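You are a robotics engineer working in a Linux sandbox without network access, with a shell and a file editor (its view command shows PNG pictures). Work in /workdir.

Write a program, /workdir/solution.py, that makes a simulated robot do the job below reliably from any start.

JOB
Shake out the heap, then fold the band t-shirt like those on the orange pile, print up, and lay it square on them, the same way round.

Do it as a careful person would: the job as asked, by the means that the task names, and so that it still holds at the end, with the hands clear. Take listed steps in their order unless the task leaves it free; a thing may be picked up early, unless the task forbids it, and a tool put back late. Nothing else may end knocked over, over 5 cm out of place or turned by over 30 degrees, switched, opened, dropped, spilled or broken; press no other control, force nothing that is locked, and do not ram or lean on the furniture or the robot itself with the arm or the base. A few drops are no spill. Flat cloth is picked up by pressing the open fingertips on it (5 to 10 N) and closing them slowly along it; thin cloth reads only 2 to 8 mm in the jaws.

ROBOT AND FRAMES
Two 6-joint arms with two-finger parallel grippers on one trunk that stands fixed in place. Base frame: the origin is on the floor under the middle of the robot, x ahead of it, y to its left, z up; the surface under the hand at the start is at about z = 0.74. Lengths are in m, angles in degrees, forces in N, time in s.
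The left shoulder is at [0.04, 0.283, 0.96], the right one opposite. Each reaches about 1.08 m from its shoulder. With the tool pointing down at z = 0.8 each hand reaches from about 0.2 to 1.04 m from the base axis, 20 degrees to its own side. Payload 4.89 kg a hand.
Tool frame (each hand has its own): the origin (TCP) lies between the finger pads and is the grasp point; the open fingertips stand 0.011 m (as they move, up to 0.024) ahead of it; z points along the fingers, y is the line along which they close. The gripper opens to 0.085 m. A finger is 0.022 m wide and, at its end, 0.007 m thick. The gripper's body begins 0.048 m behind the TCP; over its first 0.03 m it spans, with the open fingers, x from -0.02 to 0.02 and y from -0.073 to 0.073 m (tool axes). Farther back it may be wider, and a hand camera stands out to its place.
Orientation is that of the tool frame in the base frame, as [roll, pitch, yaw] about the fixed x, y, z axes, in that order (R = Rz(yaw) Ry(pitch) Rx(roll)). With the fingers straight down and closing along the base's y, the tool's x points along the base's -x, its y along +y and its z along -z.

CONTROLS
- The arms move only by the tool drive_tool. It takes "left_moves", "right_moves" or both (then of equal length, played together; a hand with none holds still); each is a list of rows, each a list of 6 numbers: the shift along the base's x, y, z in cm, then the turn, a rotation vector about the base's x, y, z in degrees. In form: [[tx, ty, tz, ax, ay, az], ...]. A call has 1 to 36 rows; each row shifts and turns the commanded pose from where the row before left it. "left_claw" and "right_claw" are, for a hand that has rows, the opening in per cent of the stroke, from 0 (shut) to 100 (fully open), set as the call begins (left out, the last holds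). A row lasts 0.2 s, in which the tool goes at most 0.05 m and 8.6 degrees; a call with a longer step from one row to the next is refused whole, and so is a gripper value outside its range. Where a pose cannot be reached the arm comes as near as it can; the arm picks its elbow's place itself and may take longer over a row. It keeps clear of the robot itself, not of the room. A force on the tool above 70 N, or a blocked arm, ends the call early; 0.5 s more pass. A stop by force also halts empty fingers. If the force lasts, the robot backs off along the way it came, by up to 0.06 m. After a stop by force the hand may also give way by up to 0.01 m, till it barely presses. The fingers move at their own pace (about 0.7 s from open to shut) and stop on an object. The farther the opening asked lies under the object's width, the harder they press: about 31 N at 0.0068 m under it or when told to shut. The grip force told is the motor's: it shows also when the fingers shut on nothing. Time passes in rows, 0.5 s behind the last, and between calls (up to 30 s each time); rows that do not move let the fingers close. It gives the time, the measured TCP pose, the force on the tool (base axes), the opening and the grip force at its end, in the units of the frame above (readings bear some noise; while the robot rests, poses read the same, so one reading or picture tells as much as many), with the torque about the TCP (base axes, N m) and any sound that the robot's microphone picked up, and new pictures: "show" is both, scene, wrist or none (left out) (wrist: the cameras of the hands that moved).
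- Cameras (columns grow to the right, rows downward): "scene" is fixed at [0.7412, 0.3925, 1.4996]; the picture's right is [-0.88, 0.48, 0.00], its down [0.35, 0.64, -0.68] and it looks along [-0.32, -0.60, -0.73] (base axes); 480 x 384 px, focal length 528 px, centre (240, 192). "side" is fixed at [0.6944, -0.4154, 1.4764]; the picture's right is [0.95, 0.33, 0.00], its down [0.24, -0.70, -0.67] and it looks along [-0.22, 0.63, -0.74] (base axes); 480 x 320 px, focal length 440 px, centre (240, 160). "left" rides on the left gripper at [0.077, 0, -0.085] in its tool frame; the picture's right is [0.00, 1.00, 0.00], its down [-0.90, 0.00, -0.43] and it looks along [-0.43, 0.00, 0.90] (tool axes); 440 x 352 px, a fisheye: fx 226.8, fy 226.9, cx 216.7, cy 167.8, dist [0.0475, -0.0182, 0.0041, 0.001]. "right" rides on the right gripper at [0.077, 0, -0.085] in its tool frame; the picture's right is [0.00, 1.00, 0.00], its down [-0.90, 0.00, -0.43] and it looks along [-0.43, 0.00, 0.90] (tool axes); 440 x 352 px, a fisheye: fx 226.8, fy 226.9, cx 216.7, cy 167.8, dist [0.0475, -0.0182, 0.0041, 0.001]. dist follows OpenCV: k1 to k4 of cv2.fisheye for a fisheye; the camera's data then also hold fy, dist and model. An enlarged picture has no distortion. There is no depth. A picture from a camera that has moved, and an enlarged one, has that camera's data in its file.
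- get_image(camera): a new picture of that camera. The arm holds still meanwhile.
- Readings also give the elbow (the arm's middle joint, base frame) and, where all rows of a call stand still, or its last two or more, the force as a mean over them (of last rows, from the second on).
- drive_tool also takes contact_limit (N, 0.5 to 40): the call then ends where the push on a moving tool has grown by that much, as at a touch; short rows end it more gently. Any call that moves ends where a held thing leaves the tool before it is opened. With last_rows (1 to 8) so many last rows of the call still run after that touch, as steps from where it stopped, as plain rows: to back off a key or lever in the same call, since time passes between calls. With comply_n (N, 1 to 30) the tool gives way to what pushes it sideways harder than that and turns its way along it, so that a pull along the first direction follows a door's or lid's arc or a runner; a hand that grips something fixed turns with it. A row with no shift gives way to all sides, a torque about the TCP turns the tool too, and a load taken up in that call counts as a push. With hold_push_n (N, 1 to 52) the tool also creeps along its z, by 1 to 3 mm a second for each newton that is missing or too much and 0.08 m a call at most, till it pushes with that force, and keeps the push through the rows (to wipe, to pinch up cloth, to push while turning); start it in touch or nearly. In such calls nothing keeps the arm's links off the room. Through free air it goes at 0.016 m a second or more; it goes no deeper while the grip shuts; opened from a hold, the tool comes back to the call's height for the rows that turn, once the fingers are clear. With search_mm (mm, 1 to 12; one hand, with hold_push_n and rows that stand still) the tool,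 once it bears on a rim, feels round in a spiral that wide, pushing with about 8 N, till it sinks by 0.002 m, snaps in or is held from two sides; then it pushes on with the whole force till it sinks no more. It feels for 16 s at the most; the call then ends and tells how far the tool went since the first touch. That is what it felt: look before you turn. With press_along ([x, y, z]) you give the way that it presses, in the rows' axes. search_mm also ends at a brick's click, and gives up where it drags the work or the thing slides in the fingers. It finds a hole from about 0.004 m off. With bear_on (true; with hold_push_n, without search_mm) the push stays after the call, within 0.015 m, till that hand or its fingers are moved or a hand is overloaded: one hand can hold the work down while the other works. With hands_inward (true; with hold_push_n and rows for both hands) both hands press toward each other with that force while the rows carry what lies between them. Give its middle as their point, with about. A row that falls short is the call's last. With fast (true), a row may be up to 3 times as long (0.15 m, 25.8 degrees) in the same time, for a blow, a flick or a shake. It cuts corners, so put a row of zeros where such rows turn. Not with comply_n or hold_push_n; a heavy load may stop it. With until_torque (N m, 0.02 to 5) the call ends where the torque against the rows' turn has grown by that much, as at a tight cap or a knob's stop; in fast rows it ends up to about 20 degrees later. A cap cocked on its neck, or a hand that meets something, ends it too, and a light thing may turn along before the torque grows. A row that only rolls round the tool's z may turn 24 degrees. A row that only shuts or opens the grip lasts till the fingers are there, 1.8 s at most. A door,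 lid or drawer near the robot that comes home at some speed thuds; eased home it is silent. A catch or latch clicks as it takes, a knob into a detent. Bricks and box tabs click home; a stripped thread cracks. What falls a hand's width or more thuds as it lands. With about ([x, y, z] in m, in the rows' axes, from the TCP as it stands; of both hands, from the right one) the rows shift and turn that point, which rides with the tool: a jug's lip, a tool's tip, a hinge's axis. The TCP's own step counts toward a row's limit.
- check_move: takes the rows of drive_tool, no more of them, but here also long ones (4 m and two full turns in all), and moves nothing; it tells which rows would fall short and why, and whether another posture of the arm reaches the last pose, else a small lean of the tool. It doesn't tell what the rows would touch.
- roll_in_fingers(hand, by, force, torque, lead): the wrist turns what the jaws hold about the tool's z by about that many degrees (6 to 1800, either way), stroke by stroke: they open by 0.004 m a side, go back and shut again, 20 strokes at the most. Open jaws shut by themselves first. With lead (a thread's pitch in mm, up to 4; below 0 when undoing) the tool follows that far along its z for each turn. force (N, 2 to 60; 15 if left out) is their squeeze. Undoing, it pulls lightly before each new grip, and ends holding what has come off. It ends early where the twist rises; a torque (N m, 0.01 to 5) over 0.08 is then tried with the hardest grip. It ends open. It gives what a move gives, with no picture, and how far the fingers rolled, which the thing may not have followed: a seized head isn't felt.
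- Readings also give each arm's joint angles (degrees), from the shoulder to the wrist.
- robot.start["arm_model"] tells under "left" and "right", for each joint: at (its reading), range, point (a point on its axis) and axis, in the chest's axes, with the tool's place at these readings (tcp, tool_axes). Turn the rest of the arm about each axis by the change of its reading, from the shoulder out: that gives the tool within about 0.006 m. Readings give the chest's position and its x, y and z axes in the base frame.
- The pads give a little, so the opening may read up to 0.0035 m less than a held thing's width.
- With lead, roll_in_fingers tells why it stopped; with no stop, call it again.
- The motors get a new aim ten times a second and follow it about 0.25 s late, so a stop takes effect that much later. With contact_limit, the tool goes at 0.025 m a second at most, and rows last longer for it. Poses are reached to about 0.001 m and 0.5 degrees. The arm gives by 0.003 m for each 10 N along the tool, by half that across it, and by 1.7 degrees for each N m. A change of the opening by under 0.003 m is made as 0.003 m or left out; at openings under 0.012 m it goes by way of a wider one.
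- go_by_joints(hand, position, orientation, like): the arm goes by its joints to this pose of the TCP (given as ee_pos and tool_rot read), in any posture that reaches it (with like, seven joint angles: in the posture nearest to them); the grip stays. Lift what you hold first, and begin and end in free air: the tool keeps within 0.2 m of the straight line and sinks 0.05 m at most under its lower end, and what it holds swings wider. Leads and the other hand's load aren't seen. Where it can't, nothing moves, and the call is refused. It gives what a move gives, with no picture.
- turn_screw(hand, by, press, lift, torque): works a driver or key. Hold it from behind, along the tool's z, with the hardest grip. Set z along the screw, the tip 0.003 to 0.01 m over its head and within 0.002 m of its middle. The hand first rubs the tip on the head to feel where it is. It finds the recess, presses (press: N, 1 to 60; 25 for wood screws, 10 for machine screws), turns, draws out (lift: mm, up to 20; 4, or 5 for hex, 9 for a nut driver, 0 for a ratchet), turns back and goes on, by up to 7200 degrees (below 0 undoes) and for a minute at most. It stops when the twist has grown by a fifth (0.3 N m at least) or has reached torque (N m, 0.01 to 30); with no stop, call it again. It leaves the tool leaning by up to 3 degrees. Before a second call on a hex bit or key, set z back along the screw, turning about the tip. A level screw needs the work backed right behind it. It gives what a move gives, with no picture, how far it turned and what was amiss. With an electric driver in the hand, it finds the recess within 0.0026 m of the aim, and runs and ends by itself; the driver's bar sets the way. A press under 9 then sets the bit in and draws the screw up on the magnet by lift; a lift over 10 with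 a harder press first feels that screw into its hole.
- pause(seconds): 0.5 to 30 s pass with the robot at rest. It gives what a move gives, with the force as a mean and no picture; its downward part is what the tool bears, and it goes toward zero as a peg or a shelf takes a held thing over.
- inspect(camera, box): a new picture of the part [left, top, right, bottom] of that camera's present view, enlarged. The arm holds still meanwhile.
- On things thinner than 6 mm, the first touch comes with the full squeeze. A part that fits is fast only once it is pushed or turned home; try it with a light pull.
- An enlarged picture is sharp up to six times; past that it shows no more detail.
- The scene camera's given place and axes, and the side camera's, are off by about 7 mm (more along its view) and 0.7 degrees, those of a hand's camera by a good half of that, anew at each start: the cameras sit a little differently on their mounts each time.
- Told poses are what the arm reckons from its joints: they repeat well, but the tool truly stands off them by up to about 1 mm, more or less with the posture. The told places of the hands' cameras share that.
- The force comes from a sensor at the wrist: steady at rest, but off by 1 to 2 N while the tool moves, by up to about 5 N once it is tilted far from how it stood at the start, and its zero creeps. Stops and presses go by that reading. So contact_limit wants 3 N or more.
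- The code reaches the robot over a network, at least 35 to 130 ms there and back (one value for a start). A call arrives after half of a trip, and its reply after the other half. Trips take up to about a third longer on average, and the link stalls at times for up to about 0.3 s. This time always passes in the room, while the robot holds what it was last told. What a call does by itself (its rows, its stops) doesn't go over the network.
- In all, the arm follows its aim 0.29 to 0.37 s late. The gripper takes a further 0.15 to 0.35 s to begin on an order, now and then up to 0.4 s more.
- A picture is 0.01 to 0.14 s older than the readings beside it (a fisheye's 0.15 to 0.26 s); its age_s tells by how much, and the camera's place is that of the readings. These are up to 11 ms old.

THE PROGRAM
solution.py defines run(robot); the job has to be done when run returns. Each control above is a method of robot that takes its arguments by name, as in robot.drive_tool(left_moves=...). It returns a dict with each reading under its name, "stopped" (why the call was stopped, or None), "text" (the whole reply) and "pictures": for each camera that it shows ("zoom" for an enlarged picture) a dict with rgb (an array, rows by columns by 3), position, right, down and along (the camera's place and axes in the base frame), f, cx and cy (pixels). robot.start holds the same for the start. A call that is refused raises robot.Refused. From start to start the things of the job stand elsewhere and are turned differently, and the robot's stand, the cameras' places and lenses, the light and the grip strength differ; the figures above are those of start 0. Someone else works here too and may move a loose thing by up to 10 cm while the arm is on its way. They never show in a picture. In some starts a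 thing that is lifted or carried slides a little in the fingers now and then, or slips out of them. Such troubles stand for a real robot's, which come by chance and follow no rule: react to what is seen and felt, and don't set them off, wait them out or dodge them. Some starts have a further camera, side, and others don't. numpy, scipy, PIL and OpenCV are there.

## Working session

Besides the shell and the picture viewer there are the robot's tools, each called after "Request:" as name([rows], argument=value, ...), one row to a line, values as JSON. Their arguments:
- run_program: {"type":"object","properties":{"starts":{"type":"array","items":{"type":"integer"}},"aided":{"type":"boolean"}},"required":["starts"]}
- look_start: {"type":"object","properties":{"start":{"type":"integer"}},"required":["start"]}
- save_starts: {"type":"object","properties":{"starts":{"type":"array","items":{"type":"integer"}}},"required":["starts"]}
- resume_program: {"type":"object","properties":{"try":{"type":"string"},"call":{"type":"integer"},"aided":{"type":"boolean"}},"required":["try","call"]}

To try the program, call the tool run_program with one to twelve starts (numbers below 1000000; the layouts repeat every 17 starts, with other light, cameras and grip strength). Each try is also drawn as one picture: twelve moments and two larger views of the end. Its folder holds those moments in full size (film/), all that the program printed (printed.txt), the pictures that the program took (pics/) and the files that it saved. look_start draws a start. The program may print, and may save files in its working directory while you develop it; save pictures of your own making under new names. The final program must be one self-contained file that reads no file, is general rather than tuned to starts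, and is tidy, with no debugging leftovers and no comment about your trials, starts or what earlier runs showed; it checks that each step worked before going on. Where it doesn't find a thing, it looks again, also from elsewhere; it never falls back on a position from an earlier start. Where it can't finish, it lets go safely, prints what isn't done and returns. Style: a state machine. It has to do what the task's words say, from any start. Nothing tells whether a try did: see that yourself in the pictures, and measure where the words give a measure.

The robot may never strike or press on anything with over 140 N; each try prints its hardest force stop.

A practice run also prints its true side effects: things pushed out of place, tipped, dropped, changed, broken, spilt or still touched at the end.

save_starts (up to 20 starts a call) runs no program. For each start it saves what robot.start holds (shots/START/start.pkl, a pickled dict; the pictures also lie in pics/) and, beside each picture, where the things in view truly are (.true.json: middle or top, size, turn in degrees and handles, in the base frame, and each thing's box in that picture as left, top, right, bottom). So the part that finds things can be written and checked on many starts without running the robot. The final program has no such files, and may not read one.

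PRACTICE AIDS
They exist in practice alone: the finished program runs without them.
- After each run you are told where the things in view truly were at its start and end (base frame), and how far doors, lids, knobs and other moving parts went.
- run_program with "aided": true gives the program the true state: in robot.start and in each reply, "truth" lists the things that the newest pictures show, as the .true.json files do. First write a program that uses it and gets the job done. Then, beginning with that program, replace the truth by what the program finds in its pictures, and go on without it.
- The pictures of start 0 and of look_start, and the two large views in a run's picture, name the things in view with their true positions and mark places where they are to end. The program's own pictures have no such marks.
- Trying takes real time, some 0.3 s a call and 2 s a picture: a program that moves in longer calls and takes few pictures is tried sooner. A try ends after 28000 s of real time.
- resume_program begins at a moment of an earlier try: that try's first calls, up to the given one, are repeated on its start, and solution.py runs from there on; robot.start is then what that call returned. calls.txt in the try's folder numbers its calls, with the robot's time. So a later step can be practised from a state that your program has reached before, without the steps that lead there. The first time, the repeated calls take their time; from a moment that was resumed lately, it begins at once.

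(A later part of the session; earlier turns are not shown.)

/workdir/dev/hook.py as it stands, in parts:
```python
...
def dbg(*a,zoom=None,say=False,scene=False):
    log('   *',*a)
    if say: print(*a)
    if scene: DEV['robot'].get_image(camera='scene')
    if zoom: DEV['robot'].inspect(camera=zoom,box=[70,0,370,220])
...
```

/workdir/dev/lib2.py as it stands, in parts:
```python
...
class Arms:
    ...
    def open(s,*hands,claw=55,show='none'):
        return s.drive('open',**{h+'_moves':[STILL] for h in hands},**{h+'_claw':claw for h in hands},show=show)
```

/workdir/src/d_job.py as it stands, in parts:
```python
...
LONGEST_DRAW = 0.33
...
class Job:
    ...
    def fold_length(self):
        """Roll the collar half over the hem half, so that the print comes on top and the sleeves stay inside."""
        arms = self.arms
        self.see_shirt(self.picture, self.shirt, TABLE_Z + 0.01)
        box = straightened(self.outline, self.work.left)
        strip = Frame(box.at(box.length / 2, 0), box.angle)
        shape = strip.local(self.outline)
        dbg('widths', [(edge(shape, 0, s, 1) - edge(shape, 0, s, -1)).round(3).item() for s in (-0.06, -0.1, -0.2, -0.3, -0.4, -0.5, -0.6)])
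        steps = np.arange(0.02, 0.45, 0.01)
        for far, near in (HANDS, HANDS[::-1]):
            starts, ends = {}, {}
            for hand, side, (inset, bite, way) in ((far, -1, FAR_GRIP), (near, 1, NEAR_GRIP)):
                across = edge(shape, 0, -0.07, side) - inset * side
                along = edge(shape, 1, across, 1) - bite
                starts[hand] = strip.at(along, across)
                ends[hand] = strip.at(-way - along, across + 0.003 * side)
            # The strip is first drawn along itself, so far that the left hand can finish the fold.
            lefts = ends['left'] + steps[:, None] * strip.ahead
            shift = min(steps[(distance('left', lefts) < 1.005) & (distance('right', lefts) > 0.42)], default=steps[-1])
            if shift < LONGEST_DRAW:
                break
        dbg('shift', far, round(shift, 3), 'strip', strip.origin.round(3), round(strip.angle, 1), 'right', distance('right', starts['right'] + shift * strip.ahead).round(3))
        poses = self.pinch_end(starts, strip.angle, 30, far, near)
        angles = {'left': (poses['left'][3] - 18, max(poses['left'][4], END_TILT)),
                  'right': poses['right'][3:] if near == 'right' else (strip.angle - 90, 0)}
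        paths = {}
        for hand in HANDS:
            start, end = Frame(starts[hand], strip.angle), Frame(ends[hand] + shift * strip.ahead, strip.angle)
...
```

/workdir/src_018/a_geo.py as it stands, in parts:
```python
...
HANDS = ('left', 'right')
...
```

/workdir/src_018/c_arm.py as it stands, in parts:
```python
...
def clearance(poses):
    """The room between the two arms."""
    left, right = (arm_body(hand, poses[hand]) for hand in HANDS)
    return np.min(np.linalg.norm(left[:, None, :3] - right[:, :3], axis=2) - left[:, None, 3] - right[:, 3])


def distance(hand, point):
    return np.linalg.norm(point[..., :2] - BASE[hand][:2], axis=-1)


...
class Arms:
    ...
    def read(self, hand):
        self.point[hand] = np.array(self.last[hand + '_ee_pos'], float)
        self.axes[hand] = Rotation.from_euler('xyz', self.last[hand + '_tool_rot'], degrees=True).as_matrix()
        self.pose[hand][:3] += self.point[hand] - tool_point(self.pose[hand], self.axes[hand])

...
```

```bash
cd /workdir; sed -n 285,402p src/d_job.py
```

```text
        slack = 1 if self.rounds < MOST_ROUNDS else 2
        print_up = self.print_shows()
        box = Box(self.outline, -self.work.left if print_up else self.work.left)
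        dbg('assess', round(box.angle, 1), round(box.length, 3), round(box.width, 3), round(box.fill, 3), print_up, zoom='right')
        if abs(box.width - WIDTH) > 0.07 or box.fill < 0.75:
            neck, misfit = fit_shape(self.view, self.outline, WHOLE_SIDE)
            dbg('flat', round(misfit, 4), neck.angle, self.work.local(neck.origin).round(3))
            if misfit > 0.0125 or neck.ahead @ self.work.left < 0.9 or REJECT('flat'):
                return self.choose_tip
            return self.take_hem if print_up or REJECT('flip') else self.fold_side
        if print_up:
            self.see_pack(self.picture)
            pack, label = self.pack, self.view.label(self.outline)
            errors = [(pack.length - 0.348) / 0.036, (pack.width - 0.28) / 0.028, (1 - pack.fill) / 0.14,
                      pack.local(label).mean(axis=0)[1] / 0.022 if len(label) else math.inf]
        else:
            errors = [(box.length - 0.675) / 0.045, (box.width - 0.273) / 0.028, (1 - box.fill) / 0.13]
        if np.abs(errors).max() > slack or REJECT('pack' if print_up else 'strip'):
            return self.choose_tip
        return self.fetch_pile if print_up else self.fold_length

    def choose_tip(self):
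        """Choose to lift the shirt where it sticks out most."""
        reached = self.outline[distance('left', self.outline) < 1.02]
        if not len(reached):
            raise Trouble('the shirt is out of reach')
        self.aim_at_tip(reached[np.argmax(np.linalg.norm(reached - self.shirt, axis=1))], TIP_INSET)
        return self.lift

    def lane(self):
        """A frame along the table, as near the robot's middle as lets both hands reach the shirt trailed out in it."""
        table = self.table
        middle = table.at(0, table.local((0, 0))[1] - 0.06)
        for size in np.arange(0, 0.4, 0.01):
            for angle in range(90, 271, 15):
                lane = Frame(middle + size * toward(table.angle + angle), table.angle)
                if (distance('left', lane.at(0.14, 0)) < 0.84 and distance('left', lane.at(0.31, 0.6)) < 0.99
                        and distance('right', lane.at(0.14, 0)) > 0.36 and distance('right', lane.at(0.38, 0.23)) < 1.035):
                    dbg('lane', table.local(lane.origin).round(2), size, angle)
                    return lane
        raise Trouble('the table is out of reach')

    def lift(self):
        """Lift the shirt by one point, shake it out, and lay down its lowest end as a tail."""
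        if self.rounds >= MOST_ROUNDS:
            return self.give_up
        arms, lane = self.arms, self.lane()
        point, yaw = self.grip
        azimuth = heading(point - BASE['left'][:2])
        arms.move(0.6, right=[self.park])
        arms.pinch({'left': pinch_pose('left', point, azimuth + wrap(2 * (yaw - azimuth)) / 2)}, self.view, self.shirt)
        self.rounds += 1
        self.pack = None
        top, swing = lane.pose(0.14, 0, 1.55, -45), lane.pose(0.14, 0.18, 1.55, -45)
        arms.move(0.45, left=[np.r_[point, 1.0], top])
        arms.move(0.5, rest=4, left=[swing, top] * 2)
        watch = lane.pose(0.15, 0.02, 1.12, 90, -10)
        for lower in (0, 0.25):
            pictures = arms.move(0.4, look=True, claw=100, right=[0.7 * self.park + 0.3 * watch, watch],
                                 left=[lane.pose(0.18, 0.12, 1.47 - lower, -55), lane.pose(0.31, 0.6, 1.15 - lower, -90)])
            with contextlib.suppress(Trouble):
                self.see_shirt(pictures['right'], lane.at(0.2, 0.25))
                if np.max((arms.pose['left'][:2] - self.outline) @ lane.left) > 0.25:
                    return self.take_tail
            arms.move(0.5, left=[lane.pose(0.31, 0.5, 1.35, -90)], right=[self.park])
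            arms.move(0.4, rest=3, left=[lane.pose(0.18, 0.05, 1.35, -55)])
        raise Trouble('the shirt did not fall open')

    def take_tail(self):
        """Take the tail's tip, spread the shirt between the hands and lay it down, clear of the pile."""
        arms, table = self.arms, self.table
        held = arms.pose['left']
        tail = self.outline[(held[:2] - self.outline) @ table.left > 0.25]
        tip = tail[np.argmax(np.linalg.norm(tail - held[:2], axis=1))]
        inward = unit(held[:2] - tip)
        arms.pinch({'right': pinch_pose('right', tip + 0.02 * inward, heading(inward))}, self.view, held[:2])
        places = [Frame(self.work.at(0.02, left), self.work.angle) for left in np.arange(0.12, -0.01, -0.01)]
        place = next((p for p in places if gap(self.pile, p.world([(0.4, 0.37), (0.15, 0.25)])) > 0.05), places[-1])
        dbg('spread', self.work.local(place.origin).round(2))
        half = (arms.span() + 0.05) / 2
        arms.move(0.4, left=[held + 0.05 * RAISE, place.pose(0.1, half, 1.28, -90)],
                  right=[arms.pose['right'] + 0.16 * RAISE, place.pose(0.1, -half, 1.28, 90)])
        left, right = self.tauten(place, 0.86)
        arms.move(0.35,
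                  left=[place.pose(*p, -90) for p in ((0.05, left, 1.2), (0.3, left, 1.0), (0.36, left - 0.07, 0.82))],
                  right=[place.pose(*p, 90) for p in ((0.05, right, 1.2), (0.32, right, 0.96), (0.41, right + 0.05, 0.78))])
        arms.release('left')
        self.shirt = place.at(0.22, 0.03)
        return self.find_shoulder

    def find_shoulder(self):
        """Go on if a shoulder lies free and the hem corner below it is held; else lift the shirt by another point."""
        arms, work = self.arms, self.work
        pictures = arms.move(0.55, rest=1, claw=100, look=True, left=[
            np.r_[arms.pose['left'][:2] + 0.04 * work.left, 0.95], look_pose('left', self.shirt, 1.17, work.angle - 25)])
        self.see_shirt(pictures['left'], self.shirt)
        neck, misfit = fit_shape(self.view, self.outline, UPPER_SIDE)
        held = arms.pose['right'][:2]
        dbg('diag', 1, round(misfit, 4), self.print_shows(), neck.angle, neck.local(held).round(3))
        if misfit < 0.008 and np.linalg.norm(neck.local(held) - HEM) < 0.22:
            self.aim_at_shoulder(neck)
            return self.shake
        self.aim_at_tip(extreme(self.outline, -work.ahead), 0.03)
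        arms.release('right')
        arms.move(0.5, right=[arms.pose['right'] + 0.15 * RAISE])
        return self.lift

    def take_hem(self):
        """Take the near hem corner of a shirt that lies print up. Shaken by that side, it lands print down."""
        if self.rounds >= MOST_ROUNDS:
            return self.give_up
        self.rounds += 1
        neck = fit_shape(self.view, self.outline, WHOLE_SIDE)[0]
        self.aim_at_shoulder(neck)
        self.arms.pinch({'right': pinch_pose('right', self.hem_corner(neck), neck.angle)}, self.view, self.shirt)
        return self.shake

    def shake(self):
```

```bash
cd /workdir; cat src/a_geo.py src/b_see.py; cat dev/mock2.py
```

```text
"""Shake out the t-shirt, fold it like those on the pile and lay it on them."""
import contextlib
import math

import cv2
import numpy as np
from scipy.spatial.transform import Rotation

HANDS = ('left', 'right')
TABLE_Z = 0.74
PILE_Z = 0.779


class Trouble(Exception):
    """A step did not work."""


class Moved(Trouble):
    """The cloth no longer lies where it was seen."""


# ---------------------------------------------------------------- plane geometry

def unit(v):
    v = np.asarray(v, float)
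    return v / (np.linalg.norm(v) + 1e-12)


def heading(v):
    return math.degrees(math.atan2(v[1], v[0]))


def toward(angle):
    return np.array([math.cos(math.radians(angle)), math.sin(math.radians(angle))])


def wrap(angle):
    return (angle + 180) % 360 - 180


def left_of(v):
    return np.array([-v[1], v[0]])


def extreme(points, direction):
    return points[np.argmax(points @ np.asarray(direction, float))]


class Frame:
    """Axes in the table's plane: the first along `angle`, the second to its left."""

    def __init__(self, origin, angle):
        self.place(origin, angle)

    def place(self, origin, angle):
        self.origin = np.asarray(origin, float)
        self.angle = angle
        self.ahead = toward(angle)
        self.left = left_of(self.ahead)

    def at(self, ahead, left):
        return self.origin + ahead * self.ahead + left * self.left

    def world(self, points):
        return self.origin + np.asarray(points) @ np.array([self.ahead, self.left])

    def local(self, points):
        return (np.asarray(points) - self.origin) @ np.array([self.ahead, self.left]).T

    def pose(self, ahead, left, z, yaw=0., tilt=0.):
        return np.r_[self.at(ahead, left), z, self.angle + yaw, tilt]


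class Box(Frame):
    """The smallest rectangle round some points, with its first axis nearest to `direction`."""

    def __init__(self, points, direction):
        centre, _, angle = cv2.minAreaRect(np.float32(points * 1000))
        angle = max((angle + 90 * k for k in range(4)), key=lambda a: toward(a) @ direction)
        super().__init__(np.array(centre) / 1000, wrap(angle))
        self.length, self.width = np.ptp(self.local(points), axis=0)
        self.fill = cv2.contourArea(np.float32(points)) / (self.length * self.width)

    def corners(self, margin=0.):
        half = np.array([self.length, self.width]) / 2 + margin
        return self.world(half * [[1, 1], [1, -1], [-1, -1], [-1, 1]])


# ---------------------------------------------------------------- seeing

CELL = 0.003

# Half of the flat shirt's outline, from the middle of the neck: (toward the collar, sideways).
NECK = [(-0.020, 0.), (-0.016, 0.045), (0., 0.080)]
SHOULDER, CUFF_TOP, CUFF_LOW = (-0.060, 0.214), (-0.163, 0.384), (-0.280, 0.310)
ARMPIT, HEM = (-0.273, 0.260), (-0.685, 0.250)
SLEEVE = [NECK[2], SHOULDER, CUFF_TOP, CUFF_LOW, ARMPIT]
COLLAR = [(a, -b) for a, b in NECK[:0:-1]] + NECK[:2]
UPPER_SIDE = COLLAR + SLEEVE
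WHOLE_SIDE = UPPER_SIDE + [(-0.36, 0.250), HEM, (HEM[0], 0.)]


def project(pic, points):
    """Pixel columns and rows of base-frame points, and whether the picture shows them."""
    d = points - np.asarray(pic['position'])
    x, y, z = (d @ np.asarray(pic[axis]) for axis in ('right', 'down', 'along'))
    r = np.hypot(x, y) + 1e-9
    t = np.arctan2(r, z)
    if pic.get('model') == 'fisheye':
        k = pic['dist']
        scale = t * (1 + t * t * np.polyval(k[::-1], t * t)) / r
    else:
        scale = 1 / np.maximum(z, 1e-3)
    col = pic['cx'] + pic['f'] * scale * x
    row = pic['cy'] + pic.get('fy', pic['f']) * scale * y
    rows, cols = np.shape(pic['rgb'])[:2]
    return col, row, (t < 1.05) & (col > 0) & (row > 0) & (col < cols - 1) & (row < rows - 1)


class View:
    """A picture redrawn from straight above, on the plane at height z."""

    def __init__(self, pic, centre, half=0.55, z=TABLE_Z + 0.005):
        self.corner = np.asarray(centre[:2], float) - half
        steps = np.arange(0, 2 * half, CELL)
        x, y = np.meshgrid(self.corner[0] + steps, self.corner[1] + steps)
        self.grid = np.dstack([x, y])
        col, row, shown = project(pic, np.dstack([x, y, np.full_like(x, z)]))
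        rgb = cv2.remap(np.float32(pic['rgb']), np.float32(col), np.float32(row), cv2.INTER_LINEAR)
        logs = np.log(cv2.GaussianBlur(rgb, (0, 0), 0.8) + 6)
        self.red = logs[..., 0] - logs[..., 2]
        self.green = logs[..., 1] - logs[..., 2]
        self.light = logs.mean(axis=2)
        self.shown = shown
        self.clear = shown & (row < 1.13 * pic['cy'])  # a hand's fingers hide the rows below
        orange = np.uint8(shown & (self.red > 0.62) & (self.green > 0.25))
        self.orange = cv2.morphologyEx(orange, cv2.MORPH_OPEN, np.ones((3, 3)))

    def cells(self, points):
        return np.int32(np.round((np.asarray(points) - self.corner) / CELL))

    def sample(self, image, points):
        cell = np.clip(self.cells(points), 0, len(image) - 1)
        return image[cell[..., 1], cell[..., 0]]

    def filled(self, outline):
        return cv2.fillPoly(np.zeros_like(self.orange), [self.cells(outline)], 1)

    def outlines(self, without=None):
        """Outlines of the orange things, the largest first, leaving out a polygon."""
        mask = self.orange if without is None else self.orange & (1 - self.filled(without))
        found = cv2.findContours(mask, cv2.RETR_EXTERNAL, cv2.CHAIN_APPROX_NONE)[0]
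        found = sorted(found, key=cv2.contourArea, reverse=True)
        return [c[:, 0] * CELL + self.corner for c in found if cv2.contourArea(c) * CELL ** 2 > 0.012]

    def label(self, outline):
        """The points of the print's white label within an outline."""
        inside = cv2.erode(self.filled(outline), np.ones((5, 5))) > 0
        cloth = inside & (self.orange > 0)
        if not cloth.any():
            return np.zeros((0, 2))
        white = inside & (self.red < 0.45) & (self.light > np.median(self.light[cloth]) + 0.15)
        return self.grid[cv2.morphologyEx(np.uint8(white), cv2.MORPH_OPEN, np.ones((3, 3))) > 0]

    def depth(self, outline):
        """Each cell's distance from an outline, positive inside."""
        mask = self.filled(outline)
        inner, outer = (cv2.distanceTransform(m, cv2.DIST_L2, 5) for m in (mask, 1 - mask))
        return (inner - outer) * CELL


def centroid(outline):
    m = cv2.moments(np.float32(outline * 1000))
    return np.array([m['m10'], m['m01']]) / m['m00'] / 1000


def edge(points, axis, place, sign, spread=0.006):
    """How far an outline reaches across `axis`, to the side `sign`, at a place along it."""
    near = points[abs(points[:, axis] - place) < spread, 1 - axis]
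    if not len(near):
        raise Trouble('the shirt is not shaped as expected')
    return sign * np.max(sign * near)


def edge_line(points, places, sign):
    """A straight line through one long side of an outline."""
    return np.poly1d(np.polyfit(places, [edge(points, 0, place, sign) for place in places], 1))


def straightened(outline, direction):
    """The rectangle round a folded shirt, set on the line midway between its long sides."""
    box = Box(outline, direction)
    shape = box.local(outline)
    places = np.linspace(0.05 - box.length / 2, box.length / 2 - 0.075, 14)
    middle = (edge_line(shape, places, 1) + edge_line(shape, places, -1)) / 2
    box.place(box.at(0, middle(0)), box.angle + math.degrees(middle[1]))
    return box


def changed(before, now, point):
    """The share of the area round a point in which two views disagree about the cloth."""
    near = now.clear & (np.linalg.norm(now.grid - point, axis=2) < 0.06)
    slack = np.ones((9, 9))
    was_cloth = before.sample(cv2.erode(before.orange, slack), now.grid) > 0
    was_bare = before.sample(cv2.dilate(before.orange, slack), now.grid) == 0
    wrong = np.where(now.orange > 0, was_bare, was_cloth)
    return wrong[near].mean() if near.any() else 0.


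def fit_shape(view, outline, shape):
    """Lay a part of the flat shirt's edge on an outline. Gives the neck's frame and the misfit."""
    corners = np.array(shape)
    probes, wanted = [], []
    for a, b in zip(corners, corners[1:]):
        inward = left_of(unit(b - a))
        for point in np.linspace(a, b, max(2, int(np.linalg.norm(b - a) / 0.025) + 1), endpoint=False):
            probes += [point + 0.008 * inward, point - 0.008 * inward]
            wanted += [0.008, -0.008]
    probes = np.array(probes)
    middle = probes.mean(axis=0)
    depth = view.depth(outline)
    centre, angle = centroid(outline), 0.
    for reach, step, swing, turn in ((0.3, 0.02, 180, 8), (0.024, 0.006, 8, 2), (0.006, 0.002, 2, 0.5)):
        shifts = np.arange(-reach, reach + 1e-6, step)
        places = centre + np.dstack(np.meshgrid(shifts, shifts)).reshape(-1, 1, 2)
        tries = []
        for a in angle + np.arange(-swing, swing + 1e-6, turn):
            found = view.sample(depth, places + Frame((0, 0), a).world(probes - middle))
            cost = np.minimum(abs(found - wanted), 0.03).mean(axis=1)
            tries.append((cost.min(), a, cost.argmin()))
        misfit, angle, best = min(tries)
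        centre = places[best, 0]
    return Frame(centre - Frame((0, 0), angle).world(middle), wrap(angle)), misfit


def find_pile(view, near, without=None):
    """The rectangle of the folded shirts nearest to a place, pointing to their collar."""
    boxes = []
    for outline in view.outlines(without):
        label = view.label(outline)
        if len(label) * CELL ** 2 > 0.002:
            boxes.append(Box(outline, centroid(outline) - label.mean(axis=0)))
    boxes = [box for box in boxes if 0.3 < box.length < 0.42 and 0.23 < box.width < 0.33 and box.fill > 0.8]
    return min(boxes, key=lambda box: np.linalg.norm(box.origin - near), default=None)


def find_table(view, heap, pile):
    """The frame of the work place: on the table's front edge, pointing to the back."""
    cloth = view.filled(heap) | view.orange
    grown = cv2.dilate(cloth, np.ones((9, 9))) > 0
    ring = (cv2.dilate(view.filled(heap), np.ones((31, 31))) > 0) & ~grown & view.shown
    red, green, light = (channel - np.median(channel[ring]) for channel in (view.red, view.green, view.light))
    top = view.shown & (cv2.GaussianBlur(red, (0, 0), 1.5) < 0.09) & (abs(green) < 0.2) & (light > -0.55)
    top = cv2.morphologyEx(np.uint8(top | grown), cv2.MORPH_CLOSE, np.ones((3, 3)))
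    top = cv2.morphologyEx(top, cv2.MORPH_OPEN, np.ones((15, 15)))
    parts = cv2.connectedComponents(top)[1]
    middle = centroid(heap)
    top = np.uint8(parts == view.sample(parts, middle))
    rim = (top > cv2.erode(top, np.ones((3, 3)))) & (cv2.erode(np.uint8(view.shown), np.ones((7, 7))) > 0)
    rim = view.grid[rim]

    def straightness(angle):
        local = Frame(middle, angle).local(rim)
        return sum((np.histogram(c, np.arange(-1, 1, 0.008))[0] ** 2).sum() for c in local.T)

    angle = max(np.arange(0, 90, 0.5), key=straightness)
    axes = max((Frame(middle, angle + 90 * k) for k in range(4)), key=lambda f: f.left @ (pile.origin - middle))

    def room(starts, direction):
        steps = np.arange(0, 0.6, CELL)[:, None]
        return np.median([np.argmin(view.sample(top, s + steps * direction)) for s in starts]) * CELL

    end = -room([axes.at(a, 0) for a in np.linspace(-0.12, 0.06, 7)], -axes.left)
    front = -room([axes.at(0, end + b) for b in np.linspace(0.05, 0.25, 7)], -axes.ahead)
    if end > -0.1 or front > -0.1:
        return None
    return Frame(axes.at(front, end + 0.4), wrap(axes.angle))


"""Kinematic stand-in with drawn pictures."""
import pickle, json, sys, numpy as np, cv2, math, time
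from scipy.spatial.transform import Rotation
from clr import limbs,gap
from lib1 import LAY
PILE={0:(.476,.592,-18),1:(.9,.13,-45),2:(.472,.507,1),3:(.544,.501,12),4:(.448,.536,10),5:(.485,.366,-9),6:(.574,.55,7),7:(.467,.699,-15),8:(.491,.676,-5),9:(.459,.573,17),10:(.521,.648,16),11:(.562,.531,-13),12:(.453,.672,-3),13:(.466,.724,0),14:(.528,.401,0),15:(.478,.573,18),16:(.674,.418,10)}
def tf(o,a,P):
    c,s=math.cos(math.radians(a)),math.sin(math.radians(a)); return np.array(o)+np.array(P,float)@np.array([[c,s],[-s,c]])
rows,cols=np.mgrid[:352,:440]; x=(cols-216.7)/226.8; y=(rows-167.8)/226.9; td=np.hypot(x,y)+1e-9; t=td.copy(); K=[0.0475,-0.0182,0.0041,0.001]
for _ in range(8): t=td/(1+t*t*np.polyval(K[::-1],t*t))
RAY=np.dstack([np.sin(t)*x/td,np.sin(t)*y/td,np.cos(t)])
HALF=[(-0.02,0),(-.016,.045),(0,.08),(-.06,.214),(-.163,.384),(-.28,.31),(-.273,.26),(-.36,.25),(-.685,.25)]
class Mock:
    class Refused(Exception): pass
    def __init__(s,k):
        s.k=k; s.start=pickle.load(open(f'/workdir/shots/{k}/start.pkl','rb')); s.st=dict(s.start); s.st['text']=''; s.T=(LAY[k][1:],-45 if k==1 else 0); s.stage='survey'; s.job=None
    def world(s):
        f=sys._getframe(); names=[]
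        while f:
            names.append(f.f_code.co_name)
            if type(f.f_locals.get('self')).__name__=='Job': s.job=f.f_locals['self']
            f=f.f_back
        im=np.full((700,700,3),(110,90,75),np.uint8); px=lambda P:np.int32(np.round((P-[-0.4,-1.3])/0.004))
        T=lambda P:tf(*s.T,P); fill=lambda P,c:cv2.fillPoly(im,[px(P)],c); O=(200,120,40); W=(235,230,220)
        fill(T([(.59,-2),(2,-2),(2,2),(.59,2)]),(70,30,55)); fill(T([(0,0),(0,-.4),(.59,-.4),(.59,1.5),(-.25,1.5),(-.25,0)]),(140,140,145))
        rect=lambda a,b,c,d:[(a,c),(b,c),(b,d),(a,d)]; p=PILE[s.k]
        J=s.job
        if J is not None and (J.trail or J.covered): p=(*(J.pile.origin+(0.005,0)),J.pile.angle)
        fill(tf(p[:2],p[2],rect(-.177,.177,-.136,.136)),O); fill(tf(p[:2],p[2],rect(-.075,0,-.075,.075)),W)
        if s.job is not None and s.job.table is not None and 'survey' not in names and (s.k==1 or s.stage!='survey'): T=s.job.work.world
        if s.stage=='pack':
            v=J.work.local(s.place)[1]; fill(T(rect(.05,.33,v-.175,v+.175)),O); fill(T(rect(.12,.26,v,v+.07)),W)
        elif s.stage=='strip': fill(T([(.05,-.32),(.33,-.32),(.33,.34),(.27,.365),(.11,.365),(.05,.34)]),O)
        elif s.stage=='flat': fill(T(tf((.275,.365),88,HALF+[(-.685,-.14),(-.03,-.14),(0,-.08),(-.016,-.045)])),O)
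        elif s.stage=='done': pass
        elif 'find_shoulder' in names or 'shake' in names:
            if 'find_shoulder' in names and not hasattr(s,'dl'): s.dl=J.work.local(J.shirt)[1]-0.15
            T=J.work.world; fill(T(tf((.19,.355+s.dl),130,HALF+[(-.1,-.3),(0,-.08),(-.016,-.045)])),O); fill(T(tf((.19,.355+s.dl),130,rect(-.22,-.16,0,.06))),W)
        elif 'take_tail' in names or ('lift' in names and s.st['left_ee_pos'][2]>1.1 and s.st['left_opening']<0.01):
            fill(tf(s.st['left_ee_pos'][:2],s.T[1],[(-.03,-.44),(.02,-.35),(.03,-.1),(-.08,-.1),(-.1,-.35)]),O)
        elif 'check' not in names: fill(T([(.12,.08),(.17,-.12),(.33,-.1),(.35,.05),(.2,.07)]),O)
        return im
    def pic(s,h):
        R=Rotation.from_euler('xyz',s.st[h+'_tool_rot'],degrees=True).as_matrix(); p=np.array(s.st[h+'_ee_pos'])+R@[0.077,0,-0.085]
        A=np.array([R@v for v in ([0,1,0],[-.903,0,-.43],[-.43,0,.903])]); d=RAY@A; k=(0.745-p[2])/np.minimum(d[...,2],-1e-3)
        im=cv2.remap(s.world(),np.float32((p[0]+k*d[...,0]+0.4)/0.004),np.float32((p[1]+k*d[...,1]+1.3)/0.004),cv2.INTER_LINEAR)
        for P in ([(135,205),(170,205),(170,260),(100,352),(0,352),(0,280),(100,250)],[(305,205),(270,205),(270,260),(340,352),(440,352),(440,280),(340,250)]): cv2.fillPoly(im,[np.int32(P)],(30,30,30))
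        return dict(rgb=im,position=p,right=A[0],down=A[1],along=A[2],f=226.8,fy=226.9,cx=216.7,cy=167.8,dist=K,model='fisheye')
    def drive_tool(s,**kw):
        f=sys._getframe(); names=[]
        while f: names.append(f.f_code.co_name); f=f.f_back
        if 'release' in names:
            for a,b in (('shake','flat'),('fold_side','strip'),('fold_length','pack'),('carry','done')):
                if a in names: s.stage=b; s.place=None
        if s.stage=='pack' and s.place is None and 'assess' in names: s.place=s.job.shirt.copy()
        s.st=dict(s.st); n={len(kw[h+'_moves']) for h in ('left','right') if h+'_moves' in kw}; assert len(n)==1; n=n.pop(); assert 1<=n<=36
        p={h:np.array(s.st[h+'_ee_pos'],float) for h in ('left','right')}; R={h:Rotation.from_euler('xyz',s.st[h+'_tool_rot'],degrees=True) for h in p}
        f=3 if kw.get('fast') else 1; worst=(9,); low=9; far=0; j6=0
        mid=p['right']+kw['about'] if 'about' in kw else None
        for j in range(n):
            if mid is not None:
                r=kw['right_moves'][j]; Q=Rotation.from_rotvec(r[3:],degrees=True)
                for h in p: p[h]=mid+Q.apply(p[h]-mid)
                mid=mid+np.array(r[:3])/100
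            for h in p:
                if h+'_moves' not in kw: assert h+'_claw' not in kw; continue
                r=kw[h+'_moves'][j]; assert np.linalg.norm(r[:3])<=5*f and np.linalg.norm(r[3:])<=8.6*f,r
                p[h]=p[h]+np.array(r[:3])/100*(0.7 if kw.get('contact_limit',9)<5 else 0.3 if 'contact_limit' in kw else 1); R[h]=Rotation.from_rotvec(r[3:],degrees=True)*R[h]
                low=min(low,(p[h]+R[h].apply([0.115,0,-0.09]))[2]); L=limbs(h,p[h],R[h].as_matrix()); far=max(far,np.linalg.norm(L[1][1]-L[8][1]))
            worst=min(worst,gap(*[limbs(h,p[h],R[h].as_matrix()) for h in p]))
        for h in p:
            s.st[h+'_ee_pos']=[round(float(x),4) for x in p[h]]; s.st[h+'_tool_rot']=list(R[h].as_euler('xyz',degrees=True))
            if h+'_claw' in kw: s.st[h+'_opening']=kw[h+'_claw']*0.00085 or 0.003; s.st[h+'_finger_force']=0 if kw[h+'_claw'] else 20
        s.st['clock']=round(s.st['clock']+0.2*n+0.75,1); s.st['pictures']={h:s.pic(h) for h in p if h+'_moves' in kw} if kw.get('show','none')!='none' else {}
        s.st['stopped']='touch' if 'contact_limit' in kw else None
        s.st['text']=(f'GAP {worst[0]:.3f} {worst[1:]}' if worst[0]<0.05 else '')+(f' LOW {low:.3f}' if low<0.78 else '')+(f' FAR {far:.3f}' if far>0.808 else '')
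        return s.st
    def get_image(s,camera): return dict(s.st,pictures={camera:s.pic(camera) if camera in ('left','right') else s.start['pictures'][camera]})
    def inspect(s,camera,box): return dict(s.st,pictures={})
    def pause(s,seconds): return s.st
    def check_move(s,**kw): return dict(text='ok')
if __name__=='__main__':
  for k in map(int,sys.argv[1:]):
    g={}; exec(open('/workdir/solution.py').read(),g); m=Mock(k); t=time.time(); g['run'](m); g['LOG'].close(); print(k,'clock',m.st['clock'],'cpu',round(time.time()-t,1))
    for l in open('log.txt'):
        if any(w in l for w in ('GAP','LOW','FAR ')): print('   ',l[:34].strip(),'...',l[l.rindex('ff '):].strip())
        elif any(w in l for w in ('shift','TROUBLE','lane','spread')): print('   ',l.strip())
```

```bash
cd /workdir; sed -i "s/(distance('right', lefts) > 0.42)/(distance('right', lefts) > 0.36)/" src/d_job.py; sh dev/build.sh; cd dev; python mock2.py 1 2>&1 | cut -c1-220
```

```text
Done: the shirt lies folded on the pile.
1 clock 174.1 cpu 1.5
    * lane [-0.21  0.14] 0.29 135
    * spread [0.02 0.  ]
    * shift right 0.25 strip [ 0.68 -0.03] 70.2 right 0.976
    * fetch shift [ 0.   -0.06] hold -0.04 1.14 place [0.686 0.113] -102.8 pack -109.3 strain 0.86 reach 0.91
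    [57] fetch_pile/move_pile/swing_pi ... ff 0 GAP 0.014 (0, 4)
    [58] fetch_pile/move_pile/swing_pi ... ff 0 GAP -0.013 (0, 4)
    [78] finish/return_pile/swing_pile ... ff 0 GAP -0.025 (0, 4)
    [79] finish/return_pile/swing_pile ... ff 0 GAP -0.002 (0, 4)
    [80] finish/return_pile/swing_pile ... ff 0 GAP 0.018 (0, 4)
```

```bash
cd /workdir/dev; cat clr.py; cat k3.py; grep -n "swing_pile\|fold_length\|carry" log.txt | cut -c1-260 | sed 's/F\[[^]]*\]//g'
```

```text
from lib1 import *
def limbs(h,p,R):
    z=R[:,2]; w=p-0.242*z; b=BASE[h]; d=w-b; r=math.hypot(d[0],d[1])
    phi=math.atan2(d[1],d[0])+SIDE[h]*math.asin(min(1,0.134/r))
    n=SIDE[h]*np.array([math.sin(phi),-math.cos(phi),0]); f=np.array([math.cos(phi),math.sin(phi),0])
    a5=SIDE[h]*unit(np.cross(n,z)); w1=w-0.1*a5; q=w1-0.134*n
    s,t=(q-b)@f,(q-b)[2]; D=min(math.hypot(s,t),0.816)
    e=math.atan2(t,s)+math.acos((0.425**2+D*D-0.392**2)/(2*0.425*D)); E=b+0.425*(math.cos(e)*f+math.sin(e)*np.array([0,0,1.]))
    return [(b+0.138*n,E+0.138*n,0.06),(E,q,0.055),(q-0.04*n,w1,0.045),(w1-0.05*a5,w,0.045),(w-0.05*z,p-0.08*z,0.048),(p+R@[0.09,0,-0.11],p+R@[-0.04,0,-0.13],0.03),(p+R@[0,0.04,-0.06],p+R@[0,-0.04,-0.06],0.025),(p-0.06*z,p,0.02),(b-[0,0,0.16],b,0.075)]
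def gap(A,B):
    T=np.linspace(0,1,9)[:,None]; best=(9,)
    for i,(a,b,r) in enumerate(A):
        for j,(c,d,s) in enumerate(B):
            g=np.linalg.norm((a+T*(b-a))[:,None]-(c+T*(d-c))[None],axis=2).min()-r-s
            best=min(best,(g,i,j))
    return best
def lean2(h,pose,least):
    best=(9,0)
    for lean in range(least,100,3):
        s=stretch(h,pose[:3],orient(h,pose,lean)[:,2])
        if s<0.797: return lean,s
        best=min(best,(s,lean))
    return best[1],best[0]
if __name__=='__main__':
  for k in (0,5,6,12,13,16):
    _,X,Y=LAY[k]
    for far in HANDS:
      near=HANDS[1-HANDS.index(far)]
      for un in (0.04,):
        for least in (0,20):
          o=[]
          for v,z in ((0.30,0.77),(0.2,0.95),(0,1.05),(-0.2,0.93),(-0.30,0.79)):
            yaw={'left':-37 if far=='left' else -70,'right':50 if far=='left' else 70}
            P={far:np.r_[X+un+0.21,Y+v,z,yaw[far],0],near:np.r_[X+un,Y+v,z,yaw[near],0]}
            L={h:lean2(h,P[h],least if h==near else 0) for h in P}
            g=gap(*[limbs(h,P[h][:3],orient(h,P[h],L[h][0])) for h in HANDS])
            o.append(f"{g[0]:.2f}({g[1]}{g[2]}) l{L['left'][0]:2d}{'!' if L['left'][1]>0.81 else ' '}r{L['right'][0]:2d}{'!' if L['right'][1]>0.81 else ' '}")
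          print(k,far[0],least,'|'.join(o))
import numpy as np
g={}; exec(open('../src/a_geo.py').read()+open('../src/b_see.py').read()+open('../src/c_arm.py').read()+open('../src/d_job.py').read(),g); globals().update(g)
from clr import limbs,gap as G
def gp(P):
    A={h:tool_axes(h,P[h],lean_for(h,P[h])) for h in P}
    r=G(*[limbs(h,tool_point(P[h],A[h]),A[h]) for h in HANDS]); return '%.3f %d %d'%r
if __name__=='__main__':
  for far_pt,near_pt,ang in (((0.829,0.223),(0.61,0.185),99),((0.829,0.19),(0.61,0.155),99)):
    R=pinch_pose('right',np.array(far_pt),ang-90,0,0.741); print(R)
    A=tool_axes('right',R); print([ (a.round(2),b.round(2)) for a,b,r in limbs('right',tool_point(R,A),A)[2:5]])
    for skew in (-30,0,30,50):
        for tilt in (0,15,30,36):
            L=pinch_pose('left',np.array(near_pt),ang-90-skew,tilt,0.741); print(skew,tilt,L[3:],gp({'left':L,'right':R}),end=' | ')
        print()
53:[35] fold_length/pinch_end n6 clk 67.5 (+2.0) real 0 | l [0.4223, 0.0979, 0.9056]  op 0.04675 ff 0 | r [0.7794, -0.1013, 0.9642]  op 0.04675 ff 0 
54:[36] fold_length/pinch_end/pinch n2 clk 68.7 (+1.2) real 0 | l [0.5522, -0.0117, 0.8366]  op 0.04675 ff 0 | r [0.7794, -0.1013, 0.8342]  op 0.04675 ff 0 
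57:[37] fold_length/pinch_end/pinch n4 clk 70.2 (+1.5) real 0 | l [0.5523, -0.0117, 0.7666]  op 0.04675 ff 0 | r [0.7794, -0.1013, 0.7642]  op 0.04675 ff 0 
58:[38] fold_length/pinch_end/pinch/claws n1 clk 71.2 (+1.0) real 0 | l [0.5523, -0.0117, 0.7666]  op 0.003 ff 20 | r [0.7794, -0.1013, 0.7642]  op 0.003 ff 20 
59:[39] fold_length check_move ok
60:[40] fold_length n25 clk 77.0 (+5.8) real 0 | l [0.417, -0.3852, 0.7896]  op 0.003 ff 20 | r [0.643, -0.4889, 0.7872]  op 0.003 ff 20 
61:[41] fold_length/withdraw/release/claws n1 clk 78.0 (+1.0) real 0 | l [0.417, -0.3852, 0.7896]  op 0.0255 ff 0 | r [0.643, -0.4889, 0.7872]  op 0.0255 ff 0 
62:[42] fold_length/withdraw n3 clk 79.3 (+1.3) real 0 | l [0.4001, -0.4322, 0.8146]  op 0.0255 ff 0 | r [0.6261, -0.5359, 0.8122]  op 0.0255 ff 0 
63:[43] fold_length/withdraw n3 clk 80.6 (+1.3) real 0 | l [0.3259, -0.2465, 0.8956]  op 0.0255 ff 0 | r [0.6261, -0.5359, 0.9122]  op 0.0255 ff 0 
79:[53] fetch_pile/move_pile/swing_pile n8 clk 97.3 (+2.3) real 0 | l [0.798, 0.6799, 1.0243]  op 0.08499999999999999 ff 0 | r [0.5056, -0.1246, 0.9056]  op 0.08499999999999999 ff 0 
80:[54] fetch_pile/move_pile/swing_pile n8 clk 99.6 (+2.3) real 0 | r [0.6884, -0.005, 0.7574]  op 0.08499999999999999 ff 0 
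81:[55] fetch_pile/move_pile/swing_pile n13 clk 102.9 (+3.3) real 0 | l [0.94, 0.2479, 0.7581]  op 0.08499999999999999 ff 0 
82:[56] fetch_pile/move_pile/swing_pile n2 clk 104.1 (+1.2) real 0 | l [0.9256, 0.2321, 0.7573]  op 0.08499999999999999 ff 0 | r [0.704, 0.0106, 0.7574]  op 0.08499999999999999 ff 0 
83:[57] fetch_pile/move_pile/swing_pile/squeeze_and_carry n19 clk 108.6 (+4.5) real 0 | l [0.8473, 0.1179, 0.7573]  op 0.08499999999999999 ff 0 | r [0.5418, 0.1873, 0.7574]  op 0.08499999999999999 ff 0 GAP 0.014 (0, 4)
84:[58] fetch_pile/move_pile/swing_pile n13 clk 111.9 (+3.3) real 0 | l [0.8326, 0.5451, 1.0244]  op 0.08499999999999999 ff 0 GAP -0.013 (0, 4)
85:[59] fetch_pile/move_pile/swing_pile n13 clk 115.2 (+3.3) real 0 | r [0.386, 0.0247, 0.9056]  op 0.08499999999999999 ff 0 
86:[60] carry/look_at_pile n8 clk 117.5 (+2.3) real 0 | r [0.2625, -0.8107, 1.1432]  op 0.08499999999999999 ff 0 
87:[61] carry/look_at_pile n9 clk 120.0 (+2.5) real 0 | l [0.5999, -0.071, 1.2232]  op 0.08499999999999999 ff 0 
90:   * carry
91:[62] carry/dbg inspect
92:[63] carry/pinch_end n8 clk 122.3 (+2.3) real 0 | l [0.736, -0.1737, 0.967]  op 0.04675 ff 0 | r [0.3859, -0.201, 0.9063]  op 0.04675 ff 0 
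93:[64] carry/pinch_end/pinch n2 clk 123.5 (+1.2) real 0 | l [0.7378, -0.1753, 0.8352]  op 0.04675 ff 0 | r [0.5246, -0.1093, 0.8366]  op 0.04675 ff 0 
96:[65] carry/pinch_end/pinch n4 clk 125.0 (+1.5) real 0 | l [0.7388, -0.1761, 0.7642]  op 0.04675 ff 0 | r [0.5245, -0.1092, 0.7666]  op 0.04675 ff 0 
97:[66] carry/pinch_end/pinch/claws n1 clk 126.0 (+1.0) real 0 | l [0.7388, -0.1761, 0.7642]  op 0.003 ff 20 | r [0.5245, -0.1092, 0.7666]  op 0.003 ff 20 
99:[67] carry check_move ok
100:[68] carry n19 clk 130.6 (+4.6) real 0 | l [0.8218, 0.2362, 0.8262]  op 0.003 ff 20 | r [0.6018, 0.2742, 0.8282]  op 0.003 ff 20 
101:[69] carry/withdraw/release/claws n1 clk 131.5 (+0.9) real 0 | l [0.8218, 0.2362, 0.8262]  op 0.0255 ff 0 | r [0.6018, 0.2742, 0.8282]  op 0.0255 ff 0 
102:[70] carry/withdraw n3 clk 132.8 (+1.3) real 0 | l [0.8332, 0.2849, 0.8512]  op 0.0255 ff 0 | r [0.6132, 0.3229, 0.8532]  op 0.0255 ff 0 
103:[71] carry/withdraw n3 clk 134.2 (+1.4) real 0 | l [0.8332, 0.2849, 0.9512]  op 0.0255 ff 0 | r [0.4935, 0.1627, 0.8952]  op 0.0255 ff 0 
113:[76] finish/return_pile/swing_pile n9 clk 142.8 (+2.6) real 0 | l [0.8338, 0.538, 1.0244]  op 0.08499999999999999 ff 0 | r [0.3779, 0.0202, 0.9056]  op 0.08499999999999999 ff 0 
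114:[77] finish/return_pile/swing_pile n12 clk 146.0 (+3.2) real 0 | r [0.511, 0.1883, 0.7574]  op 0.08499999999999999 ff 0 
115:[78] finish/return_pile/swing_pile n12 clk 149.2 (+3.2) real 0 | l [0.8597, 0.1079, 0.7574]  op 0.08499999999999999 ff 0 GAP -0.025 (0, 4)
116:[79] finish/return_pile/swing_pile n2 clk 150.3 (+1.1) real 0 | l [0.8383, 0.1128, 0.7574]  op 0.08499999999999999 ff 0 | r [0.5324, 0.1834, 0.7574]  op 0.08499999999999999 ff 0 GAP -0.002 (0, 4)
117:[80] finish/return_pile/swing_pile/squeeze_and_carry n19 clk 154.9 (+4.6) real 0 | l [0.9258, 0.2325, 0.7574]  op 0.08499999999999999 ff 0 | r [0.7038, 0.0105, 0.7574]  op 0.08499999999999999 ff 0 GAP 0.018 (0, 4)
118:[81] finish/return_pile/swing_pile n14 clk 158.5 (+3.6) real 0 | l [0.7981, 0.6801, 1.0244]  op 0.08499999999999999 ff 0 
119:[82] finish/return_pile/swing_pile n9 clk 161.1 (+2.6) real 0 | r [0.5055, -0.1246, 0.9056]  op 0.08499999999999999 ff 0 
```

```bash
cd /workdir; for t in 0.32 0.33 0.34 0.35; do sed -i -E "s/\(distance\('right', lefts\) > 0\.[0-9]+\)/(distance('right', lefts) > $t)/" src/d_job.py; sh dev/build.sh; echo == $t; (cd dev; python mock2.py 1 2>&1 | cut -c1-220); done
```

```text
== 0.32
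Done: the shirt lies folded on the pile.
1 clock 173.8 cpu 1.6
    * lane [-0.21  0.14] 0.29 135
    * spread [0.02 0.  ]
    * shift right 0.11 strip [ 0.68 -0.03] 70.2 right 0.866
    [40] fold_length n22 clk 76.4 (+5. ... ff 20 GAP 0.023 (4, 0)
    [41] fold_length/withdraw/release/ ... ff 0 GAP 0.023 (4, 0)
    [42] fold_length/withdraw n3 clk 7 ... ff 0 GAP 0.003 (4, 0)
    [43] fold_length/withdraw n3 clk 8 ... ff 0 GAP -0.027 (4, 0)
    [44] assess/look n10 clk 82.8 (+2. ... ff 0 GAP -0.009 (4, 0)
    * fetch shift [ 0.   -0.14] hold 0 0.27 place [ 0.618 -0.016] -99.4 pack -109.3 strain 0.0 reach 0.757
    [58] fetch_pile/move_pile/swing_pi ... ff 0 GAP 0.029 (0, 4)
    [64] carry/pinch_end/pinch n2 clk ... ff 0 GAP 0.038 (3, 5)
    [65] carry/pinch_end/pinch n4 clk ... ff 0 GAP 0.040 (3, 5)
    [66] carry/pinch_end/pinch/claws n ... ff 20 GAP 0.042 (3, 5)
    [68] carry n19 clk 130.6 (+4.6) re ... ff 20 GAP 0.042 (3, 5)
    [78] finish/return_pile/swing_pile ... ff 0 GAP 0.027 (0, 4)
    [79] finish/return_pile/swing_pile ... ff 0 GAP 0.041 (0, 4)
== 0.33
Done: the shirt lies folded on the pile.
1 clock 173.8 cpu 1.6
    * lane [-0.21  0.14] 0.29 135
    * spread [0.02 0.  ]
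    * shift right 0.11 strip [ 0.68 -0.03] 70.2 right 0.866
    [40] fold_length n22 clk 76.4 (+5. ... ff 20 GAP 0.023 (4, 0)
    [41] fold_length/withdraw/release/ ... ff 0 GAP 0.023 (4, 0)
    [42] fold_length/withdraw n3 clk 7 ... ff 0 GAP 0.003 (4, 0)
    [43] fold_length/withdraw n3 clk 8 ... ff 0 GAP -0.027 (4, 0)
    [44] assess/look n10 clk 82.8 (+2. ... ff 0 GAP -0.009 (4, 0)
    * fetch shift [ 0.   -0.14] hold 0 0.27 place [ 0.618 -0.016] -99.4 pack -109.3 strain 0.0 reach 0.757
    [58] fetch_pile/move_pile/swing_pi ... ff 0 GAP 0.029 (0, 4)
    [64] carry/pinch_end/pinch n2 clk ... ff 0 GAP 0.038 (3, 5)
    [65] carry/pinch_end/pinch n4 clk ... ff 0 GAP 0.040 (3, 5)
    [66] carry/pinch_end/pinch/claws n ... ff 20 GAP 0.042 (3, 5)
    [68] carry n19 clk 130.6 (+4.6) re ... ff 20 GAP 0.042 (3, 5)
    [78] finish/return_pile/swing_pile ... ff 0 GAP 0.027 (0, 4)
    [79] finish/return_pile/swing_pile ... ff 0 GAP 0.041 (0, 4)
== 0.34
Done: the shirt lies folded on the pile.
1 clock 174.8 cpu 1.6
    * lane [-0.21  0.14] 0.29 135
    * spread [0.02 0.  ]
    * shift right 0.18 strip [ 0.68 -0.03] 70.2 right 0.92
    [40] fold_length n23 clk 76.5 (+5. ... ff 20 GAP 0.049 (4, 0)
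    [41] fold_length/withdraw/release/ ... ff 0 GAP 0.049 (4, 0)
    [42] fold_length/withdraw n3 clk 7 ... ff 0 GAP 0.027 (4, 0)
    [43] fold_length/withdraw n3 clk 8 ... ff 0 GAP 0.012 (4, 0)
    [44] assess/look n9 clk 82.6 (+2.5 ... ff 0 GAP 0.037 (6, 0)
    * fetch shift [ 0.   -0.14] hold 0 0.29 place [0.634 0.057] -98.0 pack -109.4 strain 0.0 reach 0.819
    [57] fetch_pile/move_pile/swing_pi ... ff 0 GAP 0.046 (0, 4)
    [58] fetch_pile/move_pile/swing_pi ... ff 0 GAP 0.022 (0, 4)
    [68] carry n19 clk 130.6 (+4.6) re ... ff 20 GAP 0.050 (3, 5)
    [78] finish/return_pile/swing_pile ... ff 0 GAP 0.018 (0, 4)
    [79] finish/return_pile/swing_pile ... ff 0 GAP 0.034 (0, 4)
    [80] finish/return_pile/swing_pile ... ff 0 GAP 0.050 (0, 4)
== 0.35
Done: the shirt lies folded on the pile.
1 clock 156.8 cpu 1.5
    * lane [-0.21  0.14] 0.29 135
    * spread [0.02 0.  ]
    * shift right 0.22 strip [ 0.68 -0.03] 70.2 right 0.952
    [42] fold_length/withdraw n3 clk 7 ... ff 0 GAP 0.043 (4, 0)
    [43] fold_length/withdraw n3 clk 8 ... ff 0 GAP 0.039 (4, 0)
    * fetch shift [ 0. -0.] hold -0.08 0.51 place [0.655 0.087] -99.6 pack -109.4 strain 0.16 reach 0.862
    [52] fetch_pile/move_pile/swing_pi ... ff 0 GAP 0.044 (0, 4)
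    [53] fetch_pile/move_pile/swing_pi ... ff 0 GAP 0.008 (0, 4)
    [73] finish/return_pile/swing_pile ... ff 0 GAP 0.003 (0, 4)
    [74] finish/return_pile/swing_pile ... ff 0 GAP 0.021 (0, 4)
    [75] finish/return_pile/swing_pile ... ff 0 GAP 0.037 (0, 4)
```

```bash
cd /workdir; python - <<'E'
s=open('src/d_job.py').read()
old=s[s.index("            # The strip is first drawn along itself, so far"):s.index("            if shift < LONGEST_DRAW:")]
new='''            # The strip is first drawn along itself, so far that the arms can finish the fold.
            for shift in np.arange(0.02, 0.45, 0.01):
                last = {hand: np.r_[ends[hand] + shift * strip.ahead, 0.76, strip.angle - 90, 0] for hand in HANDS}
                if distance('left', last['left']) < 1.005: dbg('cl', far, round(shift, 2), round(clearance(last), 3))
                if distance('left', last['left']) < 1.005 and clearance(last) > -1 and shift > 0.3:
                    break
'''
s2=s.replace(old,new).replace("        steps = np.arange(0.02, 0.45, 0.01)\n","")
open('/tmp/d_job_keep.py','w').write(s)
open('src/d_job.py','w').write(s2)
E
sh dev/build.sh; cd dev; for k in 1 0 16 12; do python mock2.py $k >/dev/null 2>&1; echo $k; grep "\* cl " log.txt | awk '{printf "%s %s %s | ",$3,$4,$5}'; echo; done
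```

```text
1
left 0.39 0.004 | right 0.11 0.027 | right 0.12 0.028 | right 0.13 0.032 | right 0.14 0.036 | right 0.15 0.037 | right 0.16 0.036 | right 0.17 0.037 | right 0.18 0.027 | right 0.19 0.028 | right 0.2 0.017 | right 0.21 0.018 | right 0.22 0.007 | right 0.23 0.008 | right 0.24 -0.003 | right 0.25 -0.002 | right 0.26 -0.002 | right 0.27 -0.001 | right 0.28 -0.001 | right 0.29 0.0 | right 0.3 0.001 | right 0.31 0.002 | 
0
left 0.05 0.035 | left 0.06 0.035 | left 0.07 0.035 | left 0.08 0.035 | left 0.09 0.036 | left 0.1 0.036 | left 0.11 0.038 | left 0.12 0.038 | left 0.13 0.041 | left 0.14 0.04 | left 0.15 0.044 | left 0.16 0.048 | left 0.17 0.048 | left 0.18 0.052 | left 0.19 0.051 | left 0.2 0.049 | left 0.21 0.048 | left 0.22 0.047 | left 0.23 0.045 | left 0.24 0.044 | left 0.25 0.043 | left 0.26 0.041 | left 0.27 0.04 | left 0.28 0.039 | left 0.29 0.037 | left 0.3 0.036 | left 0.31 0.034 | 
16
left 0.29 0.032 | left 0.3 0.032 | left 0.31 0.032 | 
12
left 0.02 0.035 | left 0.03 0.037 | left 0.04 0.037 | left 0.05 0.04 | left 0.06 0.038 | left 0.07 0.037 | left 0.08 0.036 | left 0.09 0.036 | left 0.1 0.035 | left 0.11 0.037 | left 0.12 0.036 | left 0.13 0.035 | left 0.14 0.033 | left 0.15 0.032 | left 0.16 0.031 | left 0.17 0.03 | left 0.18 0.028 | left 0.19 0.027 | left 0.2 0.026 | left 0.21 0.024 | left 0.22 0.023 | left 0.23 0.022 | left 0.24 0.02 | left 0.25 0.019 | left 0.26 0.018 | left 0.27 0.017 | left 0.28 0.015 | left 0.29 0.014 | left 0.3 0.013 | left 0.31 0.012 | 
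```

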